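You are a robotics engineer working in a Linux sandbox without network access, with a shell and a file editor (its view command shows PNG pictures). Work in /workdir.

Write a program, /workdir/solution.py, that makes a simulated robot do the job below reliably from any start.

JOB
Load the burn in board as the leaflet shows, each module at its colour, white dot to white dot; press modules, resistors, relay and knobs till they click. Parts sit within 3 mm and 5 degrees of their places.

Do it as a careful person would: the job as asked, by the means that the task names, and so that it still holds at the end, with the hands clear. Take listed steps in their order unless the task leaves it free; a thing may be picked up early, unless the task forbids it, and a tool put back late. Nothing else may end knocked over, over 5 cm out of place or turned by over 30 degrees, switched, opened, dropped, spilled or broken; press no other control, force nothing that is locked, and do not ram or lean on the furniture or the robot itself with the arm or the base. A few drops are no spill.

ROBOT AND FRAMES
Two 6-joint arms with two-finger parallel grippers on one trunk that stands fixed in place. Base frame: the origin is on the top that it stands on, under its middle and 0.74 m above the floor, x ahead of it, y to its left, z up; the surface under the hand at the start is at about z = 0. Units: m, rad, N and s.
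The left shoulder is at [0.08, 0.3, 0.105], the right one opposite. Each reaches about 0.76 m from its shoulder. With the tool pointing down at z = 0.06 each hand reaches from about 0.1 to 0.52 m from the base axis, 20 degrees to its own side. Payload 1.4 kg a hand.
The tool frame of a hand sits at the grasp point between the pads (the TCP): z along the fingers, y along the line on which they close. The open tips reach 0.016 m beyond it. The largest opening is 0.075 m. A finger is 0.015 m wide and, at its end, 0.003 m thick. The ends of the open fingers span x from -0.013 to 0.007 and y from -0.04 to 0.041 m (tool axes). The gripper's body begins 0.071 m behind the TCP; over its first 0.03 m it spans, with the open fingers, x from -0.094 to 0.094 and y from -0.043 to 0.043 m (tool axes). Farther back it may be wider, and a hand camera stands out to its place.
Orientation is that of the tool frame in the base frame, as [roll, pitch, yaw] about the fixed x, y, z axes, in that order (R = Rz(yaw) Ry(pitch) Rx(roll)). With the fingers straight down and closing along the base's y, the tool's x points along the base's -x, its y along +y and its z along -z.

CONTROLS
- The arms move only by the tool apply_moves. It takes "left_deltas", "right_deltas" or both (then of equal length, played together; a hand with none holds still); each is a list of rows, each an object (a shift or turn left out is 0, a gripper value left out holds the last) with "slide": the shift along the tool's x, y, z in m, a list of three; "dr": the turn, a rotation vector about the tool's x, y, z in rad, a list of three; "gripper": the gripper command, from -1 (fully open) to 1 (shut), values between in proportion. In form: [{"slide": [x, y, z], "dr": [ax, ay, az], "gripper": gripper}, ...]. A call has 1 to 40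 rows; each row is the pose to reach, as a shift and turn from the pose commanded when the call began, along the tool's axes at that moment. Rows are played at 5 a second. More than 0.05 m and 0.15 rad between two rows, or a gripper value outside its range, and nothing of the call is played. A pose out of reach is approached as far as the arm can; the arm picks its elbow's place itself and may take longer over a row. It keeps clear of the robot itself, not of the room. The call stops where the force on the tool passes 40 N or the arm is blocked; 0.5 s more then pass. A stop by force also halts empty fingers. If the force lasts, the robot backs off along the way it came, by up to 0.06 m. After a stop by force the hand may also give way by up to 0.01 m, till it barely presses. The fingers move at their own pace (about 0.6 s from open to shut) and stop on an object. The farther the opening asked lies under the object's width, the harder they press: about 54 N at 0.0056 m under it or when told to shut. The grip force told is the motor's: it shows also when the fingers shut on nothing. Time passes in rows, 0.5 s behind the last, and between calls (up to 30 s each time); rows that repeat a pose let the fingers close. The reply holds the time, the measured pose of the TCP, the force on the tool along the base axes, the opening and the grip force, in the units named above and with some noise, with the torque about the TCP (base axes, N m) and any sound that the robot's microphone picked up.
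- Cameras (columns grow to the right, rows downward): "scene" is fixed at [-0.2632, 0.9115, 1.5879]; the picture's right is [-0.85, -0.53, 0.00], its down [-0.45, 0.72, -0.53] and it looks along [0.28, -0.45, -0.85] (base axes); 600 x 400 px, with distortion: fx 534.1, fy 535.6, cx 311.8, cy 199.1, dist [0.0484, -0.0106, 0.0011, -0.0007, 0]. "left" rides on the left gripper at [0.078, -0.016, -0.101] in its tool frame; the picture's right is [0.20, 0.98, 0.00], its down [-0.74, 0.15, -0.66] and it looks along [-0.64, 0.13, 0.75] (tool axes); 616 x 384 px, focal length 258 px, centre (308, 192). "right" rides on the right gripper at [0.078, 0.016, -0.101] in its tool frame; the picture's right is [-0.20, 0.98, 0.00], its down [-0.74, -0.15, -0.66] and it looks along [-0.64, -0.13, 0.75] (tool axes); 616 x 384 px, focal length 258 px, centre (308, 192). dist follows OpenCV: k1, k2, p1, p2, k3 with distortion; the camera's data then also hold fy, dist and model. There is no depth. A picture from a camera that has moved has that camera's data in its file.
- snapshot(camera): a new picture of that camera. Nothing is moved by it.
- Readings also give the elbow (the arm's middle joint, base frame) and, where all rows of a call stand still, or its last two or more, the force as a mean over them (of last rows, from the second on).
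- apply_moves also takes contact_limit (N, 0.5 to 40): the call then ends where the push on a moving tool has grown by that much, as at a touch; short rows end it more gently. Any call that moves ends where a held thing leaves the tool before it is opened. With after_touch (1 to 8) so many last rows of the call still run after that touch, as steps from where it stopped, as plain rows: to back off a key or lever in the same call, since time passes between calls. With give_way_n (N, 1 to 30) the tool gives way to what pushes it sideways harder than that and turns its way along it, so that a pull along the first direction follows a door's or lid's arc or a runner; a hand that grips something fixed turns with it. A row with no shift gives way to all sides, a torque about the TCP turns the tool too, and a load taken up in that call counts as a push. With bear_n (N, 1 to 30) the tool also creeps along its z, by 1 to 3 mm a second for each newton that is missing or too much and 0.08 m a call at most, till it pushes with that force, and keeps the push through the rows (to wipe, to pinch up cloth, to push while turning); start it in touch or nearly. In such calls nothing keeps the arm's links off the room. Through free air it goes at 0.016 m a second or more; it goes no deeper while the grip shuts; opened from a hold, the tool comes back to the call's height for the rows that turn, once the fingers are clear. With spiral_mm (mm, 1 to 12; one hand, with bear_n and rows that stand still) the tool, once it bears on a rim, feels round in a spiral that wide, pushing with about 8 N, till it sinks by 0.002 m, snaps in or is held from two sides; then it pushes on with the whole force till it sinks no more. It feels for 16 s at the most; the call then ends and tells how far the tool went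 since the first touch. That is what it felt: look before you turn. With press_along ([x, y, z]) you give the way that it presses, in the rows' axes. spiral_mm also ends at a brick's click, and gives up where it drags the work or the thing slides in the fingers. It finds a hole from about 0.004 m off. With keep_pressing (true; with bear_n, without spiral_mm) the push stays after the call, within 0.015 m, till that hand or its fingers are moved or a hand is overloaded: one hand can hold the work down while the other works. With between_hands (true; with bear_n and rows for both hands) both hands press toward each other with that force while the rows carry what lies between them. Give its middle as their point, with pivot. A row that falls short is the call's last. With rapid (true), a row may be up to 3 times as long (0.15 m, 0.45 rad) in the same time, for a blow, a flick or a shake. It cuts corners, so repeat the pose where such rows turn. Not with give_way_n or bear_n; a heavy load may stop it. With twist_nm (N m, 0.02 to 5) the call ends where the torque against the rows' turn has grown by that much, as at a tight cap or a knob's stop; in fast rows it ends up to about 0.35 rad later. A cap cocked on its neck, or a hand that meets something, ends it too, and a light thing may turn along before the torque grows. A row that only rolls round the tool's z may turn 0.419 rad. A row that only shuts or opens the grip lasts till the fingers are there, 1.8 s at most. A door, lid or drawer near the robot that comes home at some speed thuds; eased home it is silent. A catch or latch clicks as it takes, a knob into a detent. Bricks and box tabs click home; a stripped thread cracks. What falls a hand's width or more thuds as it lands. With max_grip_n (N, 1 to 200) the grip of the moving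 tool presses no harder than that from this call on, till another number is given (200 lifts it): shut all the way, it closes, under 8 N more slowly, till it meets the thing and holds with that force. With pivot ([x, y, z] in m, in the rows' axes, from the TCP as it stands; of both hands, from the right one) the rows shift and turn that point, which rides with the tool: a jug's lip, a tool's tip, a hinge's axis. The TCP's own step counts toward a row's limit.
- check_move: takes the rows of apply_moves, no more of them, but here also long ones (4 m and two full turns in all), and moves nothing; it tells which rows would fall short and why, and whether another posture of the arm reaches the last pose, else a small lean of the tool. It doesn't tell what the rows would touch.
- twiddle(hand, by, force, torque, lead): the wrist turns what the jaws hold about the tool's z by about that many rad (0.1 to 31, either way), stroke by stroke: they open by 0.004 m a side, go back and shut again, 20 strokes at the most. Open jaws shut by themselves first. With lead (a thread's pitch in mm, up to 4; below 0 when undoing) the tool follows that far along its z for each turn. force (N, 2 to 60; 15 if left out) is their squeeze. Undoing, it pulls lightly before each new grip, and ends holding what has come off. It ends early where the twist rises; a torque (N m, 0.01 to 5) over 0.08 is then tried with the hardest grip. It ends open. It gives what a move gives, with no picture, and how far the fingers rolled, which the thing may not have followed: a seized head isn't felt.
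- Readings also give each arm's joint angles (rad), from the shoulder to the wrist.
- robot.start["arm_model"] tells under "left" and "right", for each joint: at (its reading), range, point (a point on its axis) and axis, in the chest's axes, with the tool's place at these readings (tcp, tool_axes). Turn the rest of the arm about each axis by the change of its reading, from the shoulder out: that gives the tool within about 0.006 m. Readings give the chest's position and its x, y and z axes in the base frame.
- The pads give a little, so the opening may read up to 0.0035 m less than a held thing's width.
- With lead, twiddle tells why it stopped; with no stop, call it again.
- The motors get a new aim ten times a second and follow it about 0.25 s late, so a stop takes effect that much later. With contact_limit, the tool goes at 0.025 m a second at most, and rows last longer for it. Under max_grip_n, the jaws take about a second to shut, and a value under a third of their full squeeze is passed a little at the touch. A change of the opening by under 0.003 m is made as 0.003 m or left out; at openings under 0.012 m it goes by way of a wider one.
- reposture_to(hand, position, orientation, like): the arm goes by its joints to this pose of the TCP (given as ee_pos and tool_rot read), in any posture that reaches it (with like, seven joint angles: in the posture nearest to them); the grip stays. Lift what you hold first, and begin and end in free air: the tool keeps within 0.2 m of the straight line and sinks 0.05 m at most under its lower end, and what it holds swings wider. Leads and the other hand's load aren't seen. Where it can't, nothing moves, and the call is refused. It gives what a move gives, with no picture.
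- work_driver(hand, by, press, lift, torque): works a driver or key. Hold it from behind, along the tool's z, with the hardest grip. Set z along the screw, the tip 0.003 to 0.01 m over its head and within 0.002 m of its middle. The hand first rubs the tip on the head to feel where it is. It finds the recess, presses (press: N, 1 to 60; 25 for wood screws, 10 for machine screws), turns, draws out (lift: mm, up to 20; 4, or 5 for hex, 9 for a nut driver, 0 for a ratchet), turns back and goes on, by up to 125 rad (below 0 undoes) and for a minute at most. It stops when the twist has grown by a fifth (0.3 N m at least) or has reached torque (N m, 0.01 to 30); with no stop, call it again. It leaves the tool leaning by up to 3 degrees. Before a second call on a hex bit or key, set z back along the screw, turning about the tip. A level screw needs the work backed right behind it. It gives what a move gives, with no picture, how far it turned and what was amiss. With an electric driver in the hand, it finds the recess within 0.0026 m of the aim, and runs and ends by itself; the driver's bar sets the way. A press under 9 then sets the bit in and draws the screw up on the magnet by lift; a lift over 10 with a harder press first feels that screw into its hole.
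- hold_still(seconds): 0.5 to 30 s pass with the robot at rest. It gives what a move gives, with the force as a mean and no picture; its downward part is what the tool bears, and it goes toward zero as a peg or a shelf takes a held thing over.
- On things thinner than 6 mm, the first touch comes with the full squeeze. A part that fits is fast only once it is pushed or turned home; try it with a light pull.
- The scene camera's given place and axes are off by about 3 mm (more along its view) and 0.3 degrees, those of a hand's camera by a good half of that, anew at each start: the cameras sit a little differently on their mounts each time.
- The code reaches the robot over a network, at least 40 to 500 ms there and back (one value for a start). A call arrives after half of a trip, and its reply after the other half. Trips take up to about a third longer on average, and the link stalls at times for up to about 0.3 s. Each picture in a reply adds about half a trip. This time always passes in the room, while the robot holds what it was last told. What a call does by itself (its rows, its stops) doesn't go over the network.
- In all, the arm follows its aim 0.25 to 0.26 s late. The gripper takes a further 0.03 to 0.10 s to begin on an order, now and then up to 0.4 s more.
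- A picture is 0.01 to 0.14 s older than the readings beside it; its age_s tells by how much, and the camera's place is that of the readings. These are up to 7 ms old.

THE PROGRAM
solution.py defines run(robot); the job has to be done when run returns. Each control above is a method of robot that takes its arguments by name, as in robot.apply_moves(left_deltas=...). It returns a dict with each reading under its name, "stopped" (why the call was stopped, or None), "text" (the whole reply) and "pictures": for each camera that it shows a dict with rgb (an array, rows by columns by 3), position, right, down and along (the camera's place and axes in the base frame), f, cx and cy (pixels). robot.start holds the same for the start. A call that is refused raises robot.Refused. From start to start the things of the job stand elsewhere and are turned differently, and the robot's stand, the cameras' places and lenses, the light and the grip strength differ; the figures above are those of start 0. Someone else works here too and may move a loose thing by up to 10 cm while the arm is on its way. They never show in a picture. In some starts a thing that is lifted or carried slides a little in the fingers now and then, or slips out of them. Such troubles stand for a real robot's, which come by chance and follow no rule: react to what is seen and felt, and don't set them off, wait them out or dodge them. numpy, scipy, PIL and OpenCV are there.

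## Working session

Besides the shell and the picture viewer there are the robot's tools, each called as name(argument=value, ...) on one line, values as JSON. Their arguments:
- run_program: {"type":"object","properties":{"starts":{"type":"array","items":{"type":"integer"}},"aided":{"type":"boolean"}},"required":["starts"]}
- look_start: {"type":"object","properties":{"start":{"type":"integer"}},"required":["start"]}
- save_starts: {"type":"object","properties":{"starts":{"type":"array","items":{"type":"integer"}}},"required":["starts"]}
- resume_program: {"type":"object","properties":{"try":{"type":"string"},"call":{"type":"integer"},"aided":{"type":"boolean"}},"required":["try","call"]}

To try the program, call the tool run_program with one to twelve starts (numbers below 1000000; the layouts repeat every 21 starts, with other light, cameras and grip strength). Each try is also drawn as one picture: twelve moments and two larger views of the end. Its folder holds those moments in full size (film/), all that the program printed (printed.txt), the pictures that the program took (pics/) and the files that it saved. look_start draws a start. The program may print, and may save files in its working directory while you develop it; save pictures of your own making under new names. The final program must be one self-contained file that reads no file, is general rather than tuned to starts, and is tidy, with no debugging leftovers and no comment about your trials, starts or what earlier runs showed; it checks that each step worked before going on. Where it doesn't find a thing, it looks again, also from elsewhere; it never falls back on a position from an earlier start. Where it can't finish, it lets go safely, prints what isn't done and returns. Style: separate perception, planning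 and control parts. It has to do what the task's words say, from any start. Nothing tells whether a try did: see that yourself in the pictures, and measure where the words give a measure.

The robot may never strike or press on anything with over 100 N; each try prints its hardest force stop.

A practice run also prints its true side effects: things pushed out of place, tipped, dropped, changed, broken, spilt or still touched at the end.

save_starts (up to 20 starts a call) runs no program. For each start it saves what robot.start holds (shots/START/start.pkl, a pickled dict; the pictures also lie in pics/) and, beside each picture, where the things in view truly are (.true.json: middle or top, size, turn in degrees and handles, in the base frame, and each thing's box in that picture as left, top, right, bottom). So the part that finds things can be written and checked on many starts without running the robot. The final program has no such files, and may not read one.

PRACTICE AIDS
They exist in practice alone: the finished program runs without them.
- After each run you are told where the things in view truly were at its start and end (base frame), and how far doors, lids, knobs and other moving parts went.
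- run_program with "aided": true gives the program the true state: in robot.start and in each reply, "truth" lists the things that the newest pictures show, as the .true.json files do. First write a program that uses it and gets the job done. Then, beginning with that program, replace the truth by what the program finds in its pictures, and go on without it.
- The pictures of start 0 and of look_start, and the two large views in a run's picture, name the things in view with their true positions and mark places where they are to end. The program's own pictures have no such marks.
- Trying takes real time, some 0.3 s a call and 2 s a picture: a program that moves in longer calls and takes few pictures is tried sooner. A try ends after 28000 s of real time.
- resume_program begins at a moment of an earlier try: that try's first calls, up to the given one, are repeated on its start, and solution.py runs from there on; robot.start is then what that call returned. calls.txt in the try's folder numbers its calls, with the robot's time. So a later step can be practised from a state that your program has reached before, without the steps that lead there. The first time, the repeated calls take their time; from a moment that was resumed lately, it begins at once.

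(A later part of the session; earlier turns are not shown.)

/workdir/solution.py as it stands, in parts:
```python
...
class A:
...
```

```bash
cd /workdir; ls -R runs/003_start0; cat runs/003_start0/calls.txt; grep -E "^go|left_ee_pos|left_tool_rot|left_mean|left_joint" runs/003_start0/printed.txt; head -30 runs/003_start0/printed.txt | cut -c1-300
```

```text
runs/003_start0:
calls.txt
film
film.png
log.pkl
pics
printed.txt
solution.py

runs/003_start0/film:
00_0s.png
01_0s.png
02_7s.png
03_7s.png
04_7s.png
05_12s.png
06_12s.png
07_18s.png
08_18s.png
09_18s.png
10_21s.png
11_21s.png

runs/003_start0/pics:
000_left.json
000_left.png
000_right.json
000_right.png
000_scene.json
000_scene.png
002_left.json
002_left.png
004_left.json
004_left.png
006_left.json
006_left.png
009_left.json
009_left.png
011_left.json
011_left.png
013_left.json
013_left.png
016_left.json
016_left.png
018_left.json
018_left.png
020_left.json
020_left.png
023_left.json
023_left.png
025_left.json
025_left.png
1 1.0 s apply_moves
2 1.1 s snapshot
3 3.1 s apply_moves
4 3.2 s snapshot
5 4.8 s apply_moves
6 4.9 s snapshot
7 6.6 s apply_moves
8 6.7 s snapshot
9 8.8 s apply_moves
10 8.9 s snapshot
11 10.6 s apply_moves
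12 10.7 s snapshot
13 12.4 s apply_moves
14 12.6 s snapshot
15 14.2 s apply_moves
16 14.4 s snapshot
17 16.5 s apply_moves
18 16.6 s snapshot
19 18.1 s apply_moves
20 18.2 s snapshot
21 20.4 s apply_moves
22 20.5 s snapshot
go left [0.4  0.25 0.2 ] time_s: 1.0
left_ee_pos: [0.401, 0.2754, 0.1527]
left_tool_rot: [-3.126, 0.03, 3.131]
left_joint angles: [0.059, 0.435, 0.0, 1.178, 1.499, 1.557, 0.049]
['stopped', 'text', 'time_s', 'left_ee_pos', 'left_tool_rot', 'left_ft_force', 'left_torque', 'left_opening', 'left_grip_force', 'left_joint angles', 'left_elbow', 'left hand out of reach, approached as far as the arm can', 'right_ee_pos', 'right_tool_rot', 'right_ft_force', 'right_torque', 'right_opening', 'right_grip_force', 'right_joint angles', 'right_elbow', "left joints allow a turn about the tool's z of", 'chest position', 'chest axes', 'truth', 'pictures'] []
go left [0.42 0.16 0.2 ] time_s: 3.1
left_ee_pos: [0.4179, 0.1838, 0.1512]
left_tool_rot: [-3.136, 0.413, 3.14]
left_mean force: [3.95, -1.23, 2.39]
left_joint angles: [0.333, 0.197, 0.0, 1.513, 1.037, 1.696, 0.305]
['stopped', 'text', 'time_s', 'left_ee_pos', 'left_tool_rot', 'left_ft_force', 'left_mean force', 'left_torque', 'left_opening', 'left_grip_force', 'left_joint angles', 'left_elbow', 'right_ee_pos', 'right_tool_rot', 'right_ft_force', 'right_mean force', 'right_torque', 'right_opening', 'right_grip_force', 'right_joint angles', 'right_elbow', "left joints allow a turn about the tool's z of", 'chest position', 'chest axes', 'truth', 'pictures'] []
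go left [0.47 0.15 0.2 ] time_s: 4.8
left_ee_pos: [0.4658, 0.1708, 0.1558]
left_tool_rot: [-3.122, 0.45, -3.131]
left_mean force: [-4.03, 0.84, -2.52]
left_joint angles: [0.326, 0.363, 0.0, 1.29, 1.056, 1.696, 0.304]
['stopped', 'text', 'time_s', 'left_ee_pos', 'left_tool_rot', 'left_ft_force', 'left_mean force', 'left_torque', 'left_opening', 'left_grip_force', 'left_joint angles', 'left_elbow', 'right_ee_pos', 'right_tool_rot', 'right_ft_force', 'right_mean force', 'right_torque', 'right_opening', 'right_grip_force', 'right_joint angles', 'right_elbow', "left joints allow a turn about the tool's z of", 'chest position', 'chest axes', 'truth', 'pictures'] []
go left [0.47 0.15 0.12] time_s: 6.6
left_ee_pos: [0.4673, 0.1703, 0.0851]
left_tool_rot: [-3.122, 0.45, -3.133]
left_mean force: [0.39, -0.8, 1.11]
left_joint angles: [0.326, 0.365, 0.0, 1.569, 0.777, 1.696, 0.304]
['stopped', 'text', 'time_s', 'left_ee_pos', 'left_tool_rot', 'left_ft_force', 'left_mean force', 'left_torque', 'left_opening', 'left_grip_force', 'left_joint angles', 'left_elbow', 'right_ee_pos', 'right_tool_rot', 'right_ft_force', 'right_mean force', 'right_torque', 'right_opening', 'right_grip_force', 'right_joint angles', 'right_elbow', "left joints allow a turn about the tool's z of", 'chest position', 'chest axes', 'truth', 'pictures'] []
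go left [0.47 0.05 0.2 ] time_s: 8.8
left_ee_pos: [0.4683, 0.0748, 0.1593]
left_tool_rot: [-3.115, 0.45, 3.142]
left_mean force: [-4.78, 3.31, -2.93]
left_joint angles: [0.532, 0.579, 0.0, 0.949, 1.206, 1.77, 0.485]
['stopped', 'text', 'time_s', 'left_ee_pos', 'left_tool_rot', 'left_ft_force', 'left_mean force', 'left_torque', 'left_opening', 'left_grip_force', 'left_joint angles', 'left_elbow', 'right_ee_pos', 'right_tool_rot', 'right_ft_force', 'right_mean force', 'right_torque', 'right_opening', 'right_grip_force', 'right_joint angles', 'right_elbow', "left joints allow a turn about the tool's z of", 'chest position', 'chest axes', 'truth', 'pictures'] []
go left [0.47 0.05 0.12] time_s: 10.6
left_ee_pos: [0.4677, 0.0748, 0.0729]
left_tool_rot: [-3.135, 0.422, 3.134]
left_mean force: [3.15, -1.8, 1.11]
left_joint angles: [0.532, 0.567, 0.0, 1.307, 0.894, 1.772, 0.487]
['stopped', 'text', 'time_s', 'left_ee_pos', 'left_tool_rot', 'left_ft_force', 'left_mean force', 'left_torque', 'left_opening', 'left_grip_force', 'left_joint angles', 'left_elbow', 'right_ee_pos', 'right_tool_rot', 'right_ft_force', 'right_mean force', 'right_torque', 'right_opening', 'right_grip_force', 'right_joint angles', 'right_elbow', "left joints allow a turn about the tool's z of", 'chest position', 'chest axes', 'truth', 'pictures'] []
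go left [ 0.47 -0.05  0.2 ] time_s: 12.4
left_ee_pos: [0.4716, -0.0089, 0.1424]
left_tool_rot: [-3.107, 0.454, -3.14]
left_joint angles: [0.675, 0.977, 0.0, 0.307, 1.473, 1.822, 0.621]
['stopped', 'text', 'time_s', 'left_ee_pos', 'left_tool_rot', 'left_ft_force', 'left_torque', 'left_opening', 'left_grip_force', 'left_joint angles', 'left_elbow', 'left hand out of reach, approached as far as the arm can', 'right_ee_pos', 'right_tool_rot', 'right_ft_force', 'right_torque', 'right_opening', 'right_grip_force', 'right_joint angles', 'right_elbow', "left joints allow a turn about the tool's z of", 'chest position', 'chest axes', 'truth', 'pictures'] []
go left [ 0.47 -0.05  0.12] time_s: 14.2
left_ee_pos: [0.4599, -0.0005, 0.0483]
left_tool_rot: [3.126, 0.398, 3.128]
left_mean force: [1.07, -0.71, -0.35]
left_joint angles: [0.677, 0.791, 0.0, 1.025, 1.014, 1.826, 0.627]
['stopped', 'text', 'time_s', 'left_ee_pos', 'left_tool_rot', 'left_ft_force', 'left_mean force', 'left_torque', 'left_opening', 'left_grip_force', 'left_joint angles', 'left_elbow', 'right_ee_pos', 'right_tool_rot', 'right_ft_force', 'right_mean force', 'right_torque', 'right_opening', 'right_grip_force', 'right_joint angles', 'right_elbow', "left joints allow a turn about the tool's z of", 'chest position', 'chest axes', 'truth', 'pictures'] []
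go left [0.3  0.05 0.15] time_s: 16.5
left_ee_pos: [0.351, 0.0642, 0.0679]
left_tool_rot: [3.137, -0.23, -3.136]
left_joint angles: [0.565, 0.764, 0.0, 1.059, 1.517, 1.452, 0.559]
['stopped', 'text', 'time_s', 'left_ee_pos', 'left_tool_rot', 'left_ft_force', 'left_torque', 'left_opening', 'left_grip_force', 'left_joint angles', 'left_elbow', 'left hand out of reach, approached as far as the arm can', 'right_ee_pos', 'right_tool_rot', 'right_ft_force', 'right_torque', 'right_opening', 'right_grip_force', 'right_joint angles', 'right_elbow', "left joints allow a turn about the tool's z of", 'chest position', 'chest axes', 'truth', 'pictures'] []
go left [0.3  0.05 0.1 ] time_s: 18.1
left_ee_pos: [0.3581, 0.0658, 0.0449]
left_tool_rot: [-3.136, -0.227, -3.138]
left_mean force: [0.78, -0.75, 6.85]
left_joint angles: [0.552, 0.787, 0.0, 1.11, 1.436, 1.447, 0.545]
['stopped', 'text', 'time_s', 'left_ee_pos', 'left_tool_rot', 'left_ft_force', 'left_mean force', 'left_torque', 'left_opening', 'left_grip_force', 'left_joint angles', 'left_elbow', 'right_ee_pos', 'right_tool_rot', 'right_ft_force', 'right_mean force', 'right_torque', 'right_opening', 'right_grip_force', 'right_joint angles', 'right_elbow', "left joints allow a turn about the tool's z of", 'chest position', 'chest axes', 'truth', 'pictures'] []
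go left [0.35 0.08 0.08] time_s: 20.4
left_ee_pos: [0.3565, 0.0701, 0.0453]
left_tool_rot: [-3.002, 0.051, -3.133]
left_mean force: [-5.79, -6.0, 12.54]
left_joint angles: [0.557, 0.457, 0.0, 1.578, 0.988, 1.48, 0.565]
['stopped', 'text', 'time_s', 'left_ee_pos', 'left_tool_rot', 'left_ft_force', 'left_mean force', 'left_torque', 'left_opening', 'left_grip_force', 'left_joint angles', 'left_elbow', 'right_ee_pos', 'right_tool_rot', 'right_ft_force', 'right_mean force', 'right_torque', 'right_opening', 'right_grip_force', 'right_joint angles', 'right_elbow', "left joints allow a turn about the tool's z of", 'chest position', 'chest axes', 'truth', 'pictures'] []
[{'name': 'heat sink', 'centre': [0.271, -0.348, 0.011], 'size': [0.236, 0.03, 0.021], 'yaw': -157.0, 'tilt': 0, 'foot_top_z': [0.0, 0.021]}, {'name': 'heat sink', 'centre': [0.442, -0.337, 0.011], 'size': [0.236, 0.03, 0.021], 'yaw': -89.0, 'tilt': 0, 'foot_top_z': [0.0, 0.021]}, {'name': 'red hybr
go left [0.4  0.25 0.2 ] time_s: 1.0
left_ee_pos: [0.401, 0.2754, 0.1527]
left_tool_rot: [-3.126, 0.03, 3.131]
left_ft_force: [-4.0, 0.4, -1.8]
left_torque: [0.01, -0.06, -0.05]
left_opening: 0.0749
left_grip_force: 0.1
left_joint angles: [0.059, 0.435, 0.0, 1.178, 1.499, 1.557, 0.049]
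left_elbow: [0.191, 0.2919, 0.3438]
left hand out of reach, approached as far as the arm can: row 2 (row 2: joint 4 at its end (1 is at the shoulder); short by 0.006 m and 0.0 rad)
right_ee_pos: [0.3984, -0.2943, 0.1245]
right_tool_rot: [3.129, -0.009, -3.129]
right_ft_force: [-0.6, -0.1, -0.2]
right_torque: [-0.01, -0.01, 0.03]
right_opening: 0.0749
right_grip_force: 0.1
right_joint angles: [0.01, 0.445, 0.0, 1.285, 1.422, 1.559, -0.002]
right_elbow: [0.1941, -0.2981, 0.3429]
left joints allow a turn about the tool's z of: [2.094, -2.094]
chest position: [0.0002, -0.0002, 0.1051]
chest axes: [[1.0, 0.0, 0.0], [0.0, 1.0, 0.0], [0.0, 0.0, 1.0]]
['stopped', 'text', 'time_s', 'left_ee_pos', 'left_tool_rot', 'left_ft_force', 'left_torque', 'left_opening', 'left_grip_force', 'left_joint angles', 'left_elbow', 'left hand out of reach, approached as far as the arm can', 'right_ee_pos', 'right_tool_rot', 'right_ft_force', 'right_torque', 'right_o
taken
go left [0.42 0.16 0.2 ] time_s: 3.1
left_ee_pos: [0.4179, 0.1838, 0.1512]
left_tool_rot: [-3.136, 0.413, 3.14]
left_ft_force: [4.2, -0.5, 2.2]
left_mean force: [3.95, -1.23, 2.39]
left_torque: [0.01, 0.05, -0.07]
```

View /workdir/runs/003_start0/film.png

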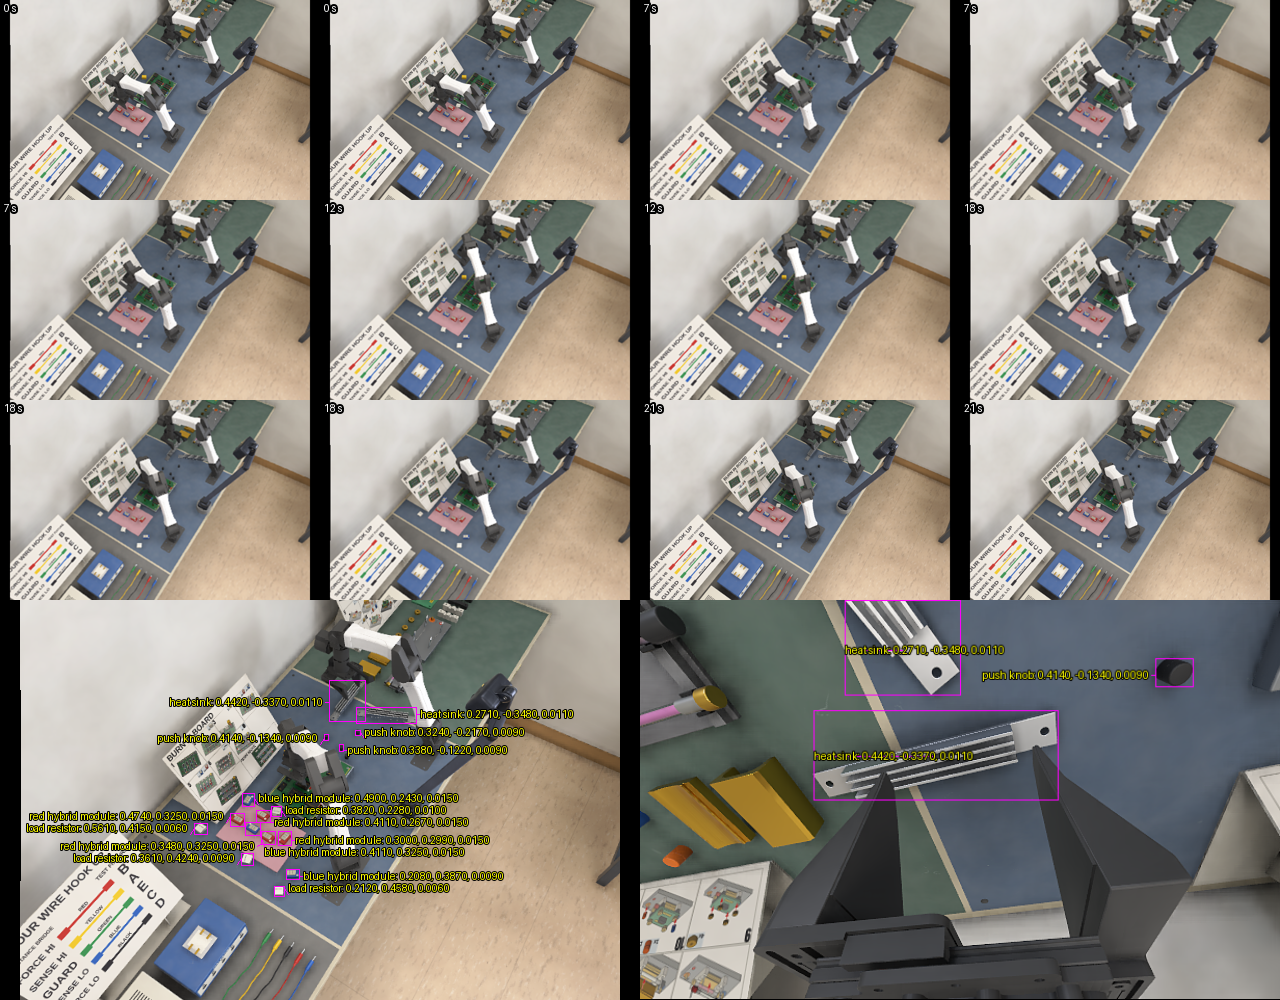

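```bash
cd /workdir; cat > tmp/m.py <<'E'
import cv2,numpy as np,sys
# usage: m.py out cols scale rot files...
out,cols,sc,rot=sys.argv[1],int(sys.argv[2]),float(sys.argv[3]),int(sys.argv[4])
ims=[]
for f in sys.argv[5:]:
    im=cv2.imread(f)
    if rot: im=cv2.rotate(im,cv2.ROTATE_180)
    im=cv2.resize(im,None,fx=sc,fy=sc,interpolation=cv2.INTER_CUBIC)
    cv2.putText(im,f.split('/')[-1],(5,18),0,0.6,(0,255,255),2)
    ims.append(im)
H=max(i.shape[0] for i in ims);W=max(i.shape[1] for i in ims)
ims=[np.pad(i,((0,H-i.shape[0]),(0,W-i.shape[1]),(0,0))) for i in ims]
while len(ims)%cols: ims.append(np.zeros_like(ims[0]))
cv2.imwrite(out,np.vstack([np.hstack(ims[i:i+cols]) for i in range(0,len(ims),cols)]))
E
cd runs/003_start0/pics; python3 /workdir/tmp/m.py /workdir/tmp/a.png 3 1 1 00[2-9]_left.png 0[12]*_left.png
```

```text
(no output)
```

View /workdir/tmp/a.png

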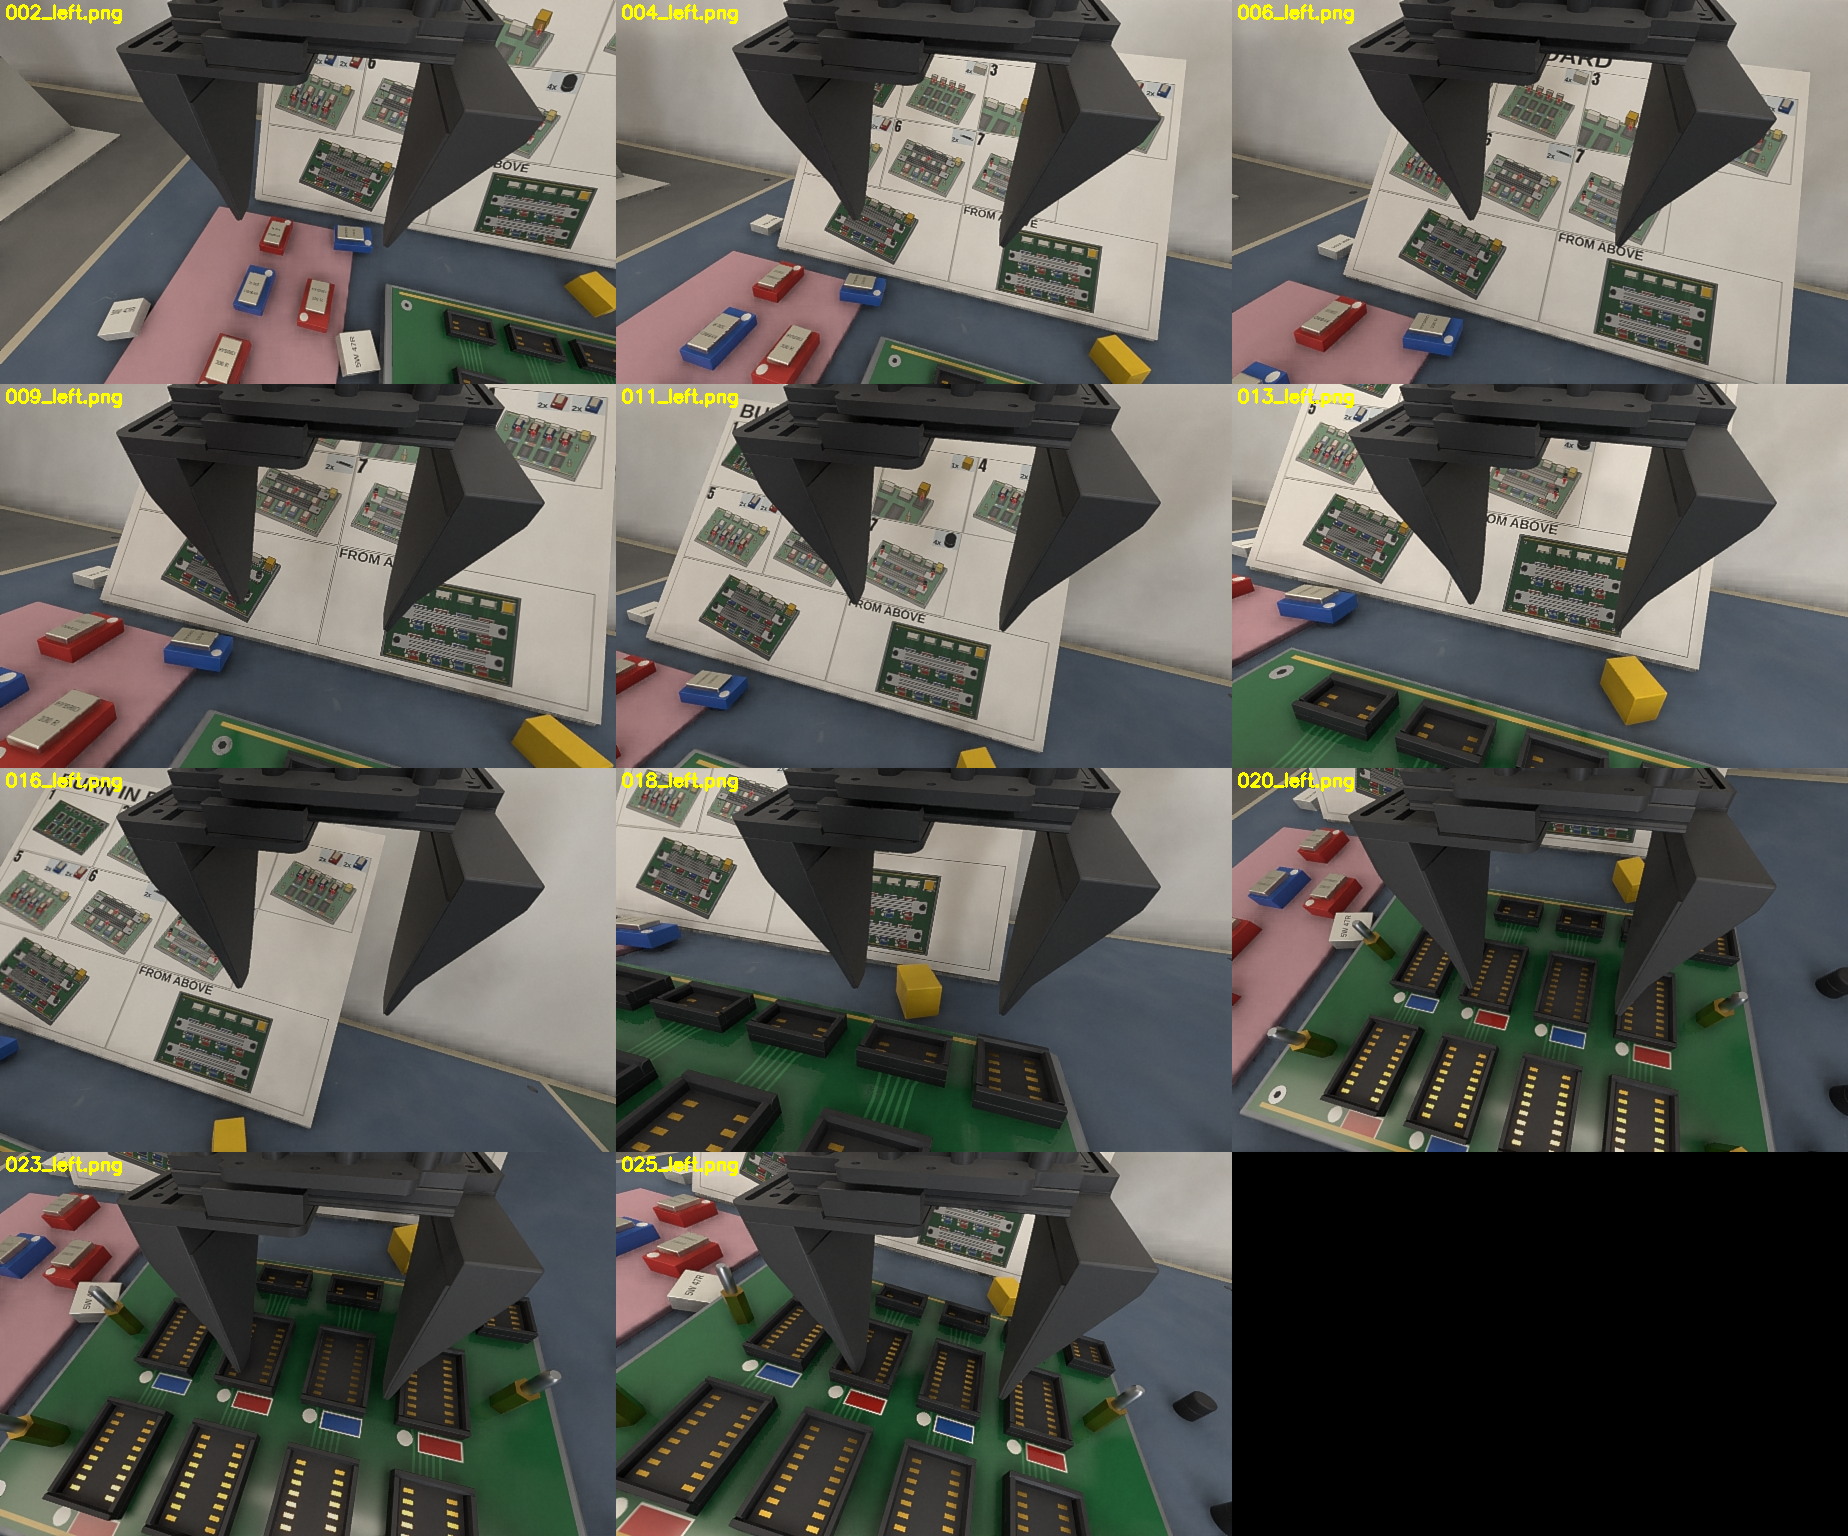

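```bash
cd /workdir; cat > tmp/st.py <<'E'
import json,glob,collections
allt=collections.defaultdict(list)
for s in range(20):
    seen={}
    for c in ('scene','left','right'):
        for t in json.load(open(f'shots/{s}/pics/000_{c}.true.json'))['things']:
            seen[(t['name'],tuple(t['centre']))]=t
    for t in seen.values(): allt[t['name']].append((s,t))
for n,l in allt.items():
    print('==',n,len(l),set(tuple(t['size']) for s,t in l), collections.Counter(t['tilt'] for s,t in l), set(k for s,t in l for k in t))
    import numpy as np
    C=np.array([t['centre'] for s,t in l]); print(C.min(0),C.max(0))
    if 'module' not in n and 'knob' not in n:
        print(' | '.join(f"{s}:{t['centre'][0]},{t['centre'][1]},{t['centre'][2]} y{t['yaw']:.0f} t{t['tilt']}" for s,t in l))
E
python3 tmp/st.py
```

```text
== heat sink 40 {(0.236, 0.03, 0.021)} Counter({0: 40}) {'size', 'name', 'centre', 'box', 'foot_top_z', 'tilt', 'yaw'}
[ 0.114 -0.451  0.011] [ 0.564 -0.103  0.011]
0:0.271,-0.348,0.011 y-157 t0 | 0:0.442,-0.337,0.011 y-89 t0 | 1:0.357,-0.451,0.011 y-170 t0 | 1:0.373,-0.277,0.011 y-6 t0 | 2:0.238,-0.203,0.011 y177 t0 | 2:0.275,-0.317,0.011 y179 t0 | 3:0.296,-0.103,0.011 y-3 t0 | 3:0.542,-0.261,0.011 y-153 t0 | 4:0.344,-0.273,0.011 y-1 t0 | 4:0.378,-0.335,0.011 y0 t0 | 5:0.313,-0.17,0.011 y-6 t0 | 5:0.343,-0.268,0.011 y2 t0 | 6:0.114,-0.166,0.011 y-11 t0 | 6:0.564,-0.435,0.011 y-11 t0 | 7:0.297,-0.299,0.011 y0 t0 | 7:0.403,-0.365,0.011 y-175 t0 | 8:0.378,-0.22,0.011 y0 t0 | 8:0.222,-0.383,0.011 y84 t0 | 9:0.38,-0.219,0.011 y0 t0 | 9:0.263,-0.439,0.011 y-130 t0 | 10:0.264,-0.104,0.011 y-9 t0 | 10:0.459,-0.36,0.011 y-166 t0 | 11:0.186,-0.157,0.011 y-69 t0 | 11:0.291,-0.361,0.011 y168 t0 | 12:0.474,-0.205,0.011 y-100 t0 | 12:0.213,-0.319,0.011 y95 t0 | 13:0.38,-0.255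,0.011 y-2 t0 | 13:0.552,-0.389,0.011 y94 t0 | 14:0.384,-0.213,0.011 y0 t0 | 14:0.357,-0.316,0.011 y-8 t0 | 15:0.483,-0.126,0.011 y95 t0 | 15:0.293,-0.221,0.011 y10 t0 | 16:0.332,-0.258,0.011 y5 t0 | 16:0.37,-0.369,0.011 y3 t0 | 17:0.34,-0.198,0.011 y-8 t0 | 17:0.264,-0.295,0.011 y-1 t0 | 18:0.356,-0.225,0.011 y-1 t0 | 18:0.189,-0.447,0.011 y-179 t0 | 19:0.379,-0.259,0.011 y-6 t0 | 19:0.176,-0.375,0.011 y73 t0
== red hybrid module 80 {(0.026, 0.04, 0.017)} Counter({0: 74, 9: 2, 12: 2, 10: 1, 14: 1}) {'size', 'name', 'centre', 'foot_top_z', 'tilt', 'yaw'}
[0.248 0.074 0.009] [0.668 0.395 0.015]
== blue hybrid module 77 {(0.026, 0.04, 0.017)} Counter({0: 68, 10: 3, 16: 2, 12: 1, 15: 1, 11: 1, 14: 1}) {'size', 'name', 'centre', 'foot_top_z', 'tilt', 'yaw'}
[ 0.066 -0.017  0.009] [0.505 0.457 0.015]
== load resistor 80 {(0.028, 0.012, 0.028)} Counter({90: 73, 93: 1, 79: 1, 101: 1, 76: 1, 98: 1, 96: 1, 71: 1}) {'size', 'name', 'centre', 'box', 'foot_top_z', 'tilt', 'yaw'}
[ 0.082 -0.072  0.006] [0.645 0.498 0.012]
0:0.561,0.415,0.006 y-4 t90 | 0:0.361,0.424,0.009 y107 t93 | 0:0.212,0.458,0.006 y32 t90 | 0:0.382,0.228,0.01 y-159 t79 | 1:0.18,0.029,0.006 y-60 t90 | 1:0.549,0.263,0.006 y58 t90 | 1:0.22,0.103,0.006 y97 t90 | 1:0.482,0.384,0.006 y-146 t90 | 2:0.474,0.355,0.006 y180 t90 | 2:0.283,0.366,0.006 y-6 t90 | 2:0.459,0.217,0.012 y71 t90 | 2:0.407,0.359,0.006 y177 t90 | 3:0.492,0.184,0.006 y157 t90 | 3:0.448,0.335,0.012 y40 t90 | 3:0.173,0.377,0.006 y-179 t90 | 3:0.492,0.49,0.006 y-8 t90 | 4:0.588,0.286,0.006 y177 t90 | 4:0.175,0.08,0.006 y114 t90 | 4:0.283,0.342,0.006 y-22 t90 | 4:0.506,0.041,0.006 y172 t90 | 5:0.618,0.356,0.006 y-95 t90 | 5:0.43,0.394,0.006 y123 t90 | 5:0.287,0.179,0.01 y-26 t101 | 5:0.532,0.337,0.006 y104 t90 | 6:0.204,0.064,0.006 y79 t90 | 6:0.555,0.307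,0.006 y65 t90 | 6:0.476,0.074,0.006 y-156 t90 | 6:0.535,0.369,0.006 y-12 t90 | 7:0.337,0.33,0.006 y-7 t90 | 7:0.394,0.049,0.006 y-140 t90 | 7:0.136,0.145,0.009 y115 t76 | 7:0.082,0.044,0.006 y-74 t90 | 8:0.402,0.397,0.006 y179 t90 | 8:0.638,0.196,0.006 y-42 t90 | 8:0.189,0.116,0.006 y149 t90 | 8:0.557,0.324,0.006 y7 t90 | 9:0.479,0.101,0.006 y24 t90 | 9:0.1,0.05,0.006 y44 t90 | 9:0.203,0.154,0.006 y-5 t90 | 9:0.345,0.387,0.006 y74 t90 | 10:0.341,0.466,0.006 y-86 t90 | 10:0.464,0.336,0.012 y178 t90 | 10:0.547,0.424,0.006 y121 t90 | 10:0.204,0.498,0.006 y155 t90 | 11:0.185,0.107,0.006 y40 t90 | 11:0.424,0.349,0.006 y-68 t90 | 11:0.553,0.331,0.006 y157 t90 | 11:0.469,-0.037,0.006 y-110 t90 | 12:0.193,0.177,0.006 y-12 t90 | 12:0.284,0.23,0.012 y-29 t90 | 12:0.467,-0.046,0.006 y121 t90 | 12:0.41,0.263,0.011 y121 t98 | 13:0.645,0.226,0.006 y0 t90 | 13:0.084,0.121,0.006 y104 t90 | 13:0.559,0.288,0.006 y165 t90 | 13:0.352,0.212,0.012 y70 t90 | 14:0.189,0.069,0.006 y103 t90 | 14:0.528,0.361,0.006 y-39 t90 | 14:0.369,0.369,0.006 y-28 t90 | 14:0.486,0.096,0.006 y-167 t90 | 15:0.48,0.039,0.006 y5 t90 | 15:0.206,0.024,0.006 y-109 t90 | 15:0.271,0.389,0.006 y-164 t90 | 15:0.498,0.22,0.01 y21 t96 | 16:0.312,0.267,0.01 y-1 t71 | 16:0.427,-0.019,0.006 y-83 t90 | 16:0.437,-0.068,0.006 y-157 t90 | 16:0.13,-0.072,0.006 y100 t90 | 17:0.63,0.272,0.006 y-3 t90 | 17:0.593,0.216,0.006 y-155 t90 | 17:0.152,0.029,0.006 y150 t90 | 17:0.176,0.382,0.006 y-170 t90 | 18:0.38,0.369,0.006 y86 t90 | 18:0.496,0.074,0.006 y-68 t90 | 18:0.598,0.281,0.006 y-132 t90 | 18:0.345,0.221,0.012 y135 t90 | 19:0.419,0.369,0.006 y110 t90 | 19:0.417,0.272,0.012 y89 t90 | 19:0.503,0.386,0.006 y94 t90 | 19:0.497,-0.009,0.006 y10 t90
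== push knob 43 {(0.016, 0.016, 0.018)} Counter({0: 43}) {'size', 'name', 'centre', 'box', 'foot_top_z', 'tilt', 'yaw'}
[ 0.132 -0.503  0.009] [0.623 0.087 0.009]
```

View /workdir/tmp/scenes9.png

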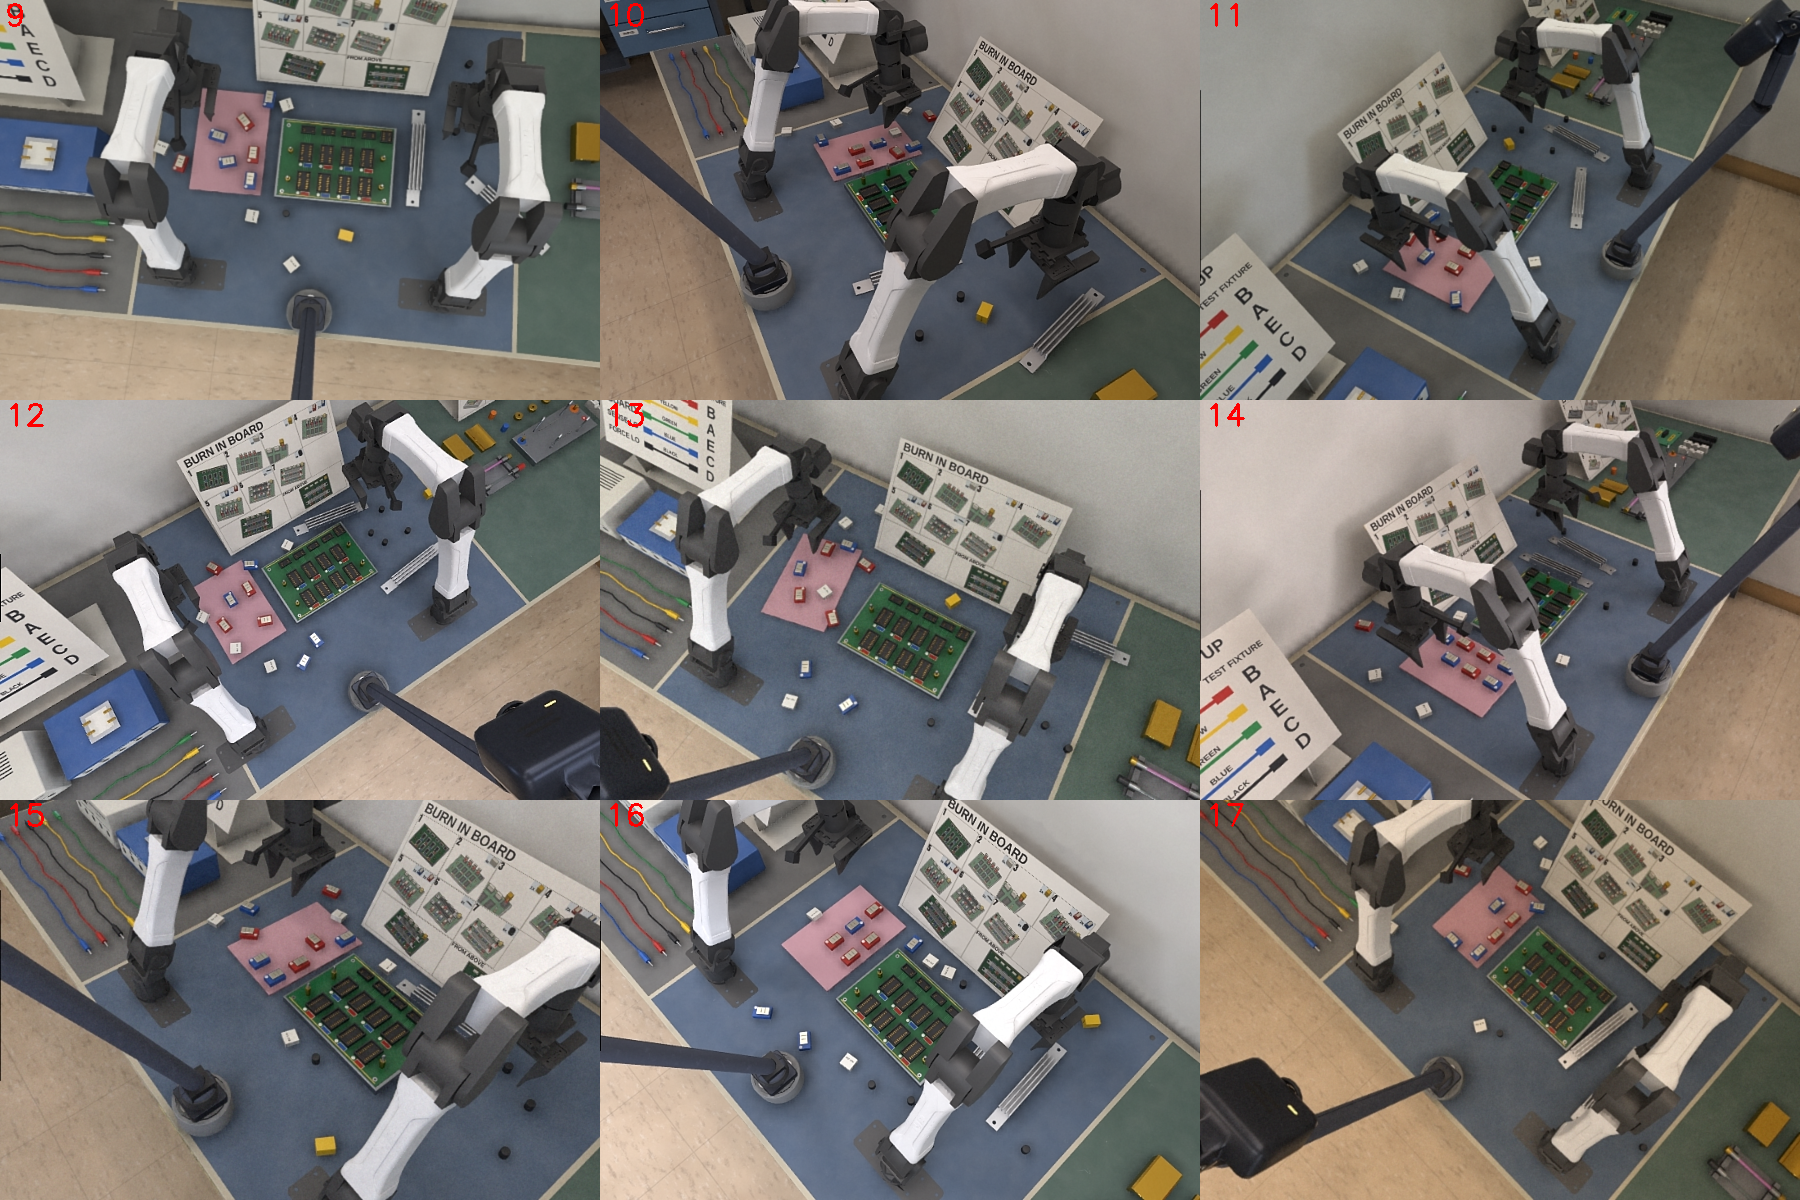

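```bash
cd /workdir; mkdir -p src; cat > tmp/kin0.py <<'E'
import pickle,numpy as np,re
from scipy.spatial.transform import Rotation as Ro
np.set_printoptions(precision=4,suppress=True,linewidth=200)
d=pickle.load(open('shots/0/start.pkl','rb'))
for s in (0,1,5):
  d=pickle.load(open(f'shots/{s}/start.pkl','rb'))
  for h in ('left','right'):
    m=d['arm_model'][h]
    idx=[0,1,3,4,5,6]
    at=np.array(m['at'])[idx];P=np.array(m['point'])[idx];A=np.array(m['axis'])[idx];A/=np.linalg.norm(A,axis=1)[:,None]
    def fk(q):
        R=np.eye(3);t=np.zeros(3);pts=[];axs=[]
        for i in range(6):
            pts.append(R@P[i]+t);axs.append(R@A[i])
            r=Ro.from_rotvec(A[i]*(q[i]-at[i])).as_matrix()
            t=t+R@(P[i]-r@P[i]);R=R@r
        return R@np.array(m['tool_axes']).T,R@np.array(m['tcp'])+t,np.array(pts),np.array(axs)
    R,p,pts,axs=fk(np.array([0,0,np.pi/2,np.pi/2,np.pi/2,0]))
    if s==0: print(h,'\n',R,p,'\n',pts,'\n',axs)
    print(s,h,p,d['chest position'],fk(at)[1]+d['chest position']-np.array(d[h+'_ee_pos']))
    pic=d['pictures'][h]; Rt=Ro.from_euler('xyz',d[h+'_tool_rot']).as_matrix()
    print('   cam',Rt.T@(pic['position']-d[h+'_ee_pos']),Rt.T@pic['right'],Rt.T@pic['along'],pic['f'],pic['cx'],pic['cy'],pic.get('dist'))
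    if s==0 and h=='left':
        t=open('runs/003_start0/printed.txt').read()
        for a,b in zip(re.findall(r'left_ee_pos: (\[.*\])',t),re.findall(r'left_joint angles: (\[.*\])',t)):
            print(fk(np.array(eval(b))[idx])[1]+d['chest position']-eval(a))
for s in range(20):
    d=pickle.load(open(f'shots/{s}/start.pkl','rb'));print(s,[d['pictures'][h]['f'] for h in ('left','right','scene')],d['pictures']['scene']['position'],d['pictures']['scene']['rgb'].shape)
E
python3 tmp/kin0.py
```

```text
left 
 [[-1.     -0.0001 -0.0001]
 [-0.0001  1.     -0.    ]
 [ 0.     -0.     -1.    ]] [0.281  0.3    0.0838] 
 [[ 0.06    0.3    -0.0409]
 [ 0.08    0.3    -0.    ]
 [ 0.08    0.3     0.2641]
 [ 0.325   0.3     0.324 ]
 [ 0.3645  0.3001  0.25  ]
 [ 0.325   0.3001  0.2147]] 
 [[ 0.      0.     -1.    ]
 [-0.0001  1.      0.    ]
 [-0.0001  1.      0.    ]
 [-0.0001  1.      0.    ]
 [ 1.      0.0001 -0.0001]
 [ 0.0001  0.      1.    ]]
0 left [0.281  0.3    0.0838] [0.0002, -0.0002, 0.1051] [ 0.0003 -0.0002  0.0002]
   cam [ 0.0781 -0.0165 -0.1012] [ 0.2019  0.9794 -0.0004] [-0.6432  0.1329  0.7541] 258.4 308.0 192.0 None
[ 0.0001 -0.0002  0.    ]
[ 0.0005  0.0002 -0.    ]
[ 0.0001 -0.     -0.0003]
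[-0.0002  0.0001 -0.0005]
[ 0.0005 -0.0006  0.0005]
[0.0002 0.0002 0.0004]
[0.0005 0.0002 0.    ]
[0.0008 0.0003 0.0005]
[0.0002 0.0004 0.0004]
[ 0.     -0.0002  0.0002]
[ 0.0005 -0.0005  0.0005]
right 
 [[-1.     -0.      0.0001]
 [ 0.      1.     -0.0001]
 [-0.0001 -0.     -1.    ]] [ 0.281  -0.3     0.0837] 
 [[ 0.06   -0.3    -0.0409]
 [ 0.08   -0.3    -0.    ]
 [ 0.08   -0.3     0.264 ]
 [ 0.325  -0.3     0.3241]
 [ 0.3644 -0.3     0.2501]
 [ 0.325  -0.3     0.2148]] 
 [[ 0.      0.      1.    ]
 [ 0.0001  1.      0.    ]
 [ 0.0001  1.      0.    ]
 [ 0.0001  1.     -0.    ]
 [-1.      0.0001 -0.0001]
 [ 0.0001 -0.0001 -1.    ]]
0 right [ 0.281  -0.3     0.0837] [0.0002, -0.0002, 0.1051] [ 0.0004 -0.0001 -0.0001]
   cam [ 0.0776  0.0164 -0.1019] [-0.2051  0.9787 -0.0009] [-0.6428 -0.1339  0.7543] 258.4 308.0 192.0 None
1 left [0.281  0.3001 0.0837] [0.0, 0.0001, 0.1049] [-0.0002  0.0001 -0.0001]
   cam [ 0.0774 -0.0164 -0.1013] [ 0.2043  0.979  -0.001 ] [-0.6424  0.1347  0.7546] 258.4 308.0 192.0 None
1 right [ 0.281  -0.3     0.0837] [0.0, 0.0001, 0.1049] [ 0.      0.0003 -0.0001]
   cam [ 0.0777  0.0162 -0.1017] [-0.2023  0.9793 -0.0015] [-0.6428 -0.1317  0.7547] 258.4 308.0 192.0 None
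5 left [0.281  0.3    0.0837] [0.0001, -0.0001, 0.105] [ 0.0001 -0.0002  0.    ]
   cam [ 0.0778 -0.0156 -0.1012] [ 0.2016  0.9795 -0.0012] [-0.6439  0.1334  0.7534] 258.4 308.0 192.0 None
5 right [ 0.281  -0.3     0.0837] [0.0001, -0.0001, 0.105] [-0.     -0.0001  0.0001]
   cam [ 0.0779  0.0163 -0.102 ] [-0.2028  0.9792 -0.0003] [-0.6437 -0.133   0.7535] 258.4 308.0 192.0 None
0 [258.4, 258.4, 534.1] [-0.2632  0.9115  1.5879] (400, 600, 3)
1 [258.4, 258.4, 407.2] [ 0.0119 -0.5251  0.9726] (400, 600, 3)
2 [258.4, 258.4, 534.1] [-0.289  -0.6379  1.1828] (400, 600, 3)
3 [258.4, 258.4, 487.8] [-0.0883 -0.5178  0.933 ] (400, 600, 3)
4 [258.4, 258.4, 454.5] [ 0.0874 -0.2388  1.1101] (400, 600, 3)
5 [258.4, 258.4, 534.1] [-0.1203 -0.6625  1.2237] (400, 600, 3)
6 [258.4, 258.4, 534.1] [-0.6257  1.0838  1.2975] (400, 600, 3)
7 [258.4, 258.4, 483.4] [-0.2296 -0.6686  0.7604] (400, 600, 3)
8 [258.4, 258.4, 534.1] [-0.0555  0.8089  1.1042] (400, 600, 3)
9 [258.4, 258.4, 479.6] [0.0872 0.0027 1.1253] (400, 600, 3)
10 [258.4, 258.4, 484.2] [-0.0299 -0.6541  0.8197] (400, 600, 3)
11 [258.4, 258.4, 534.1] [-0.157   0.8285  1.0877] (400, 600, 3)
12 [258.4, 258.4, 388.2] [0.0164 0.1607 1.0446] (400, 600, 3)
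13 [258.4, 258.4, 492.4] [-0.0548 -0.278   1.0972] (400, 600, 3)
14 [258.4, 258.4, 534.1] [-0.1821  0.8265  1.0072] (400, 600, 3)
15 [258.4, 258.4, 534.1] [-0.1305 -0.4513  0.8631] (400, 600, 3)
16 [258.4, 258.4, 522.8] [-0.0071 -0.4127  1.0831] (400, 600, 3)
17 [258.4, 258.4, 449.3] [ 0.0497 -0.1759  1.1052] (400, 600, 3)
18 [258.4, 258.4, 477.4] [0.0246 0.6542 0.7907] (400, 600, 3)
19 [258.4, 258.4, 391.6] [-0.0202 -0.5437  0.9856] (400, 600, 3)
```

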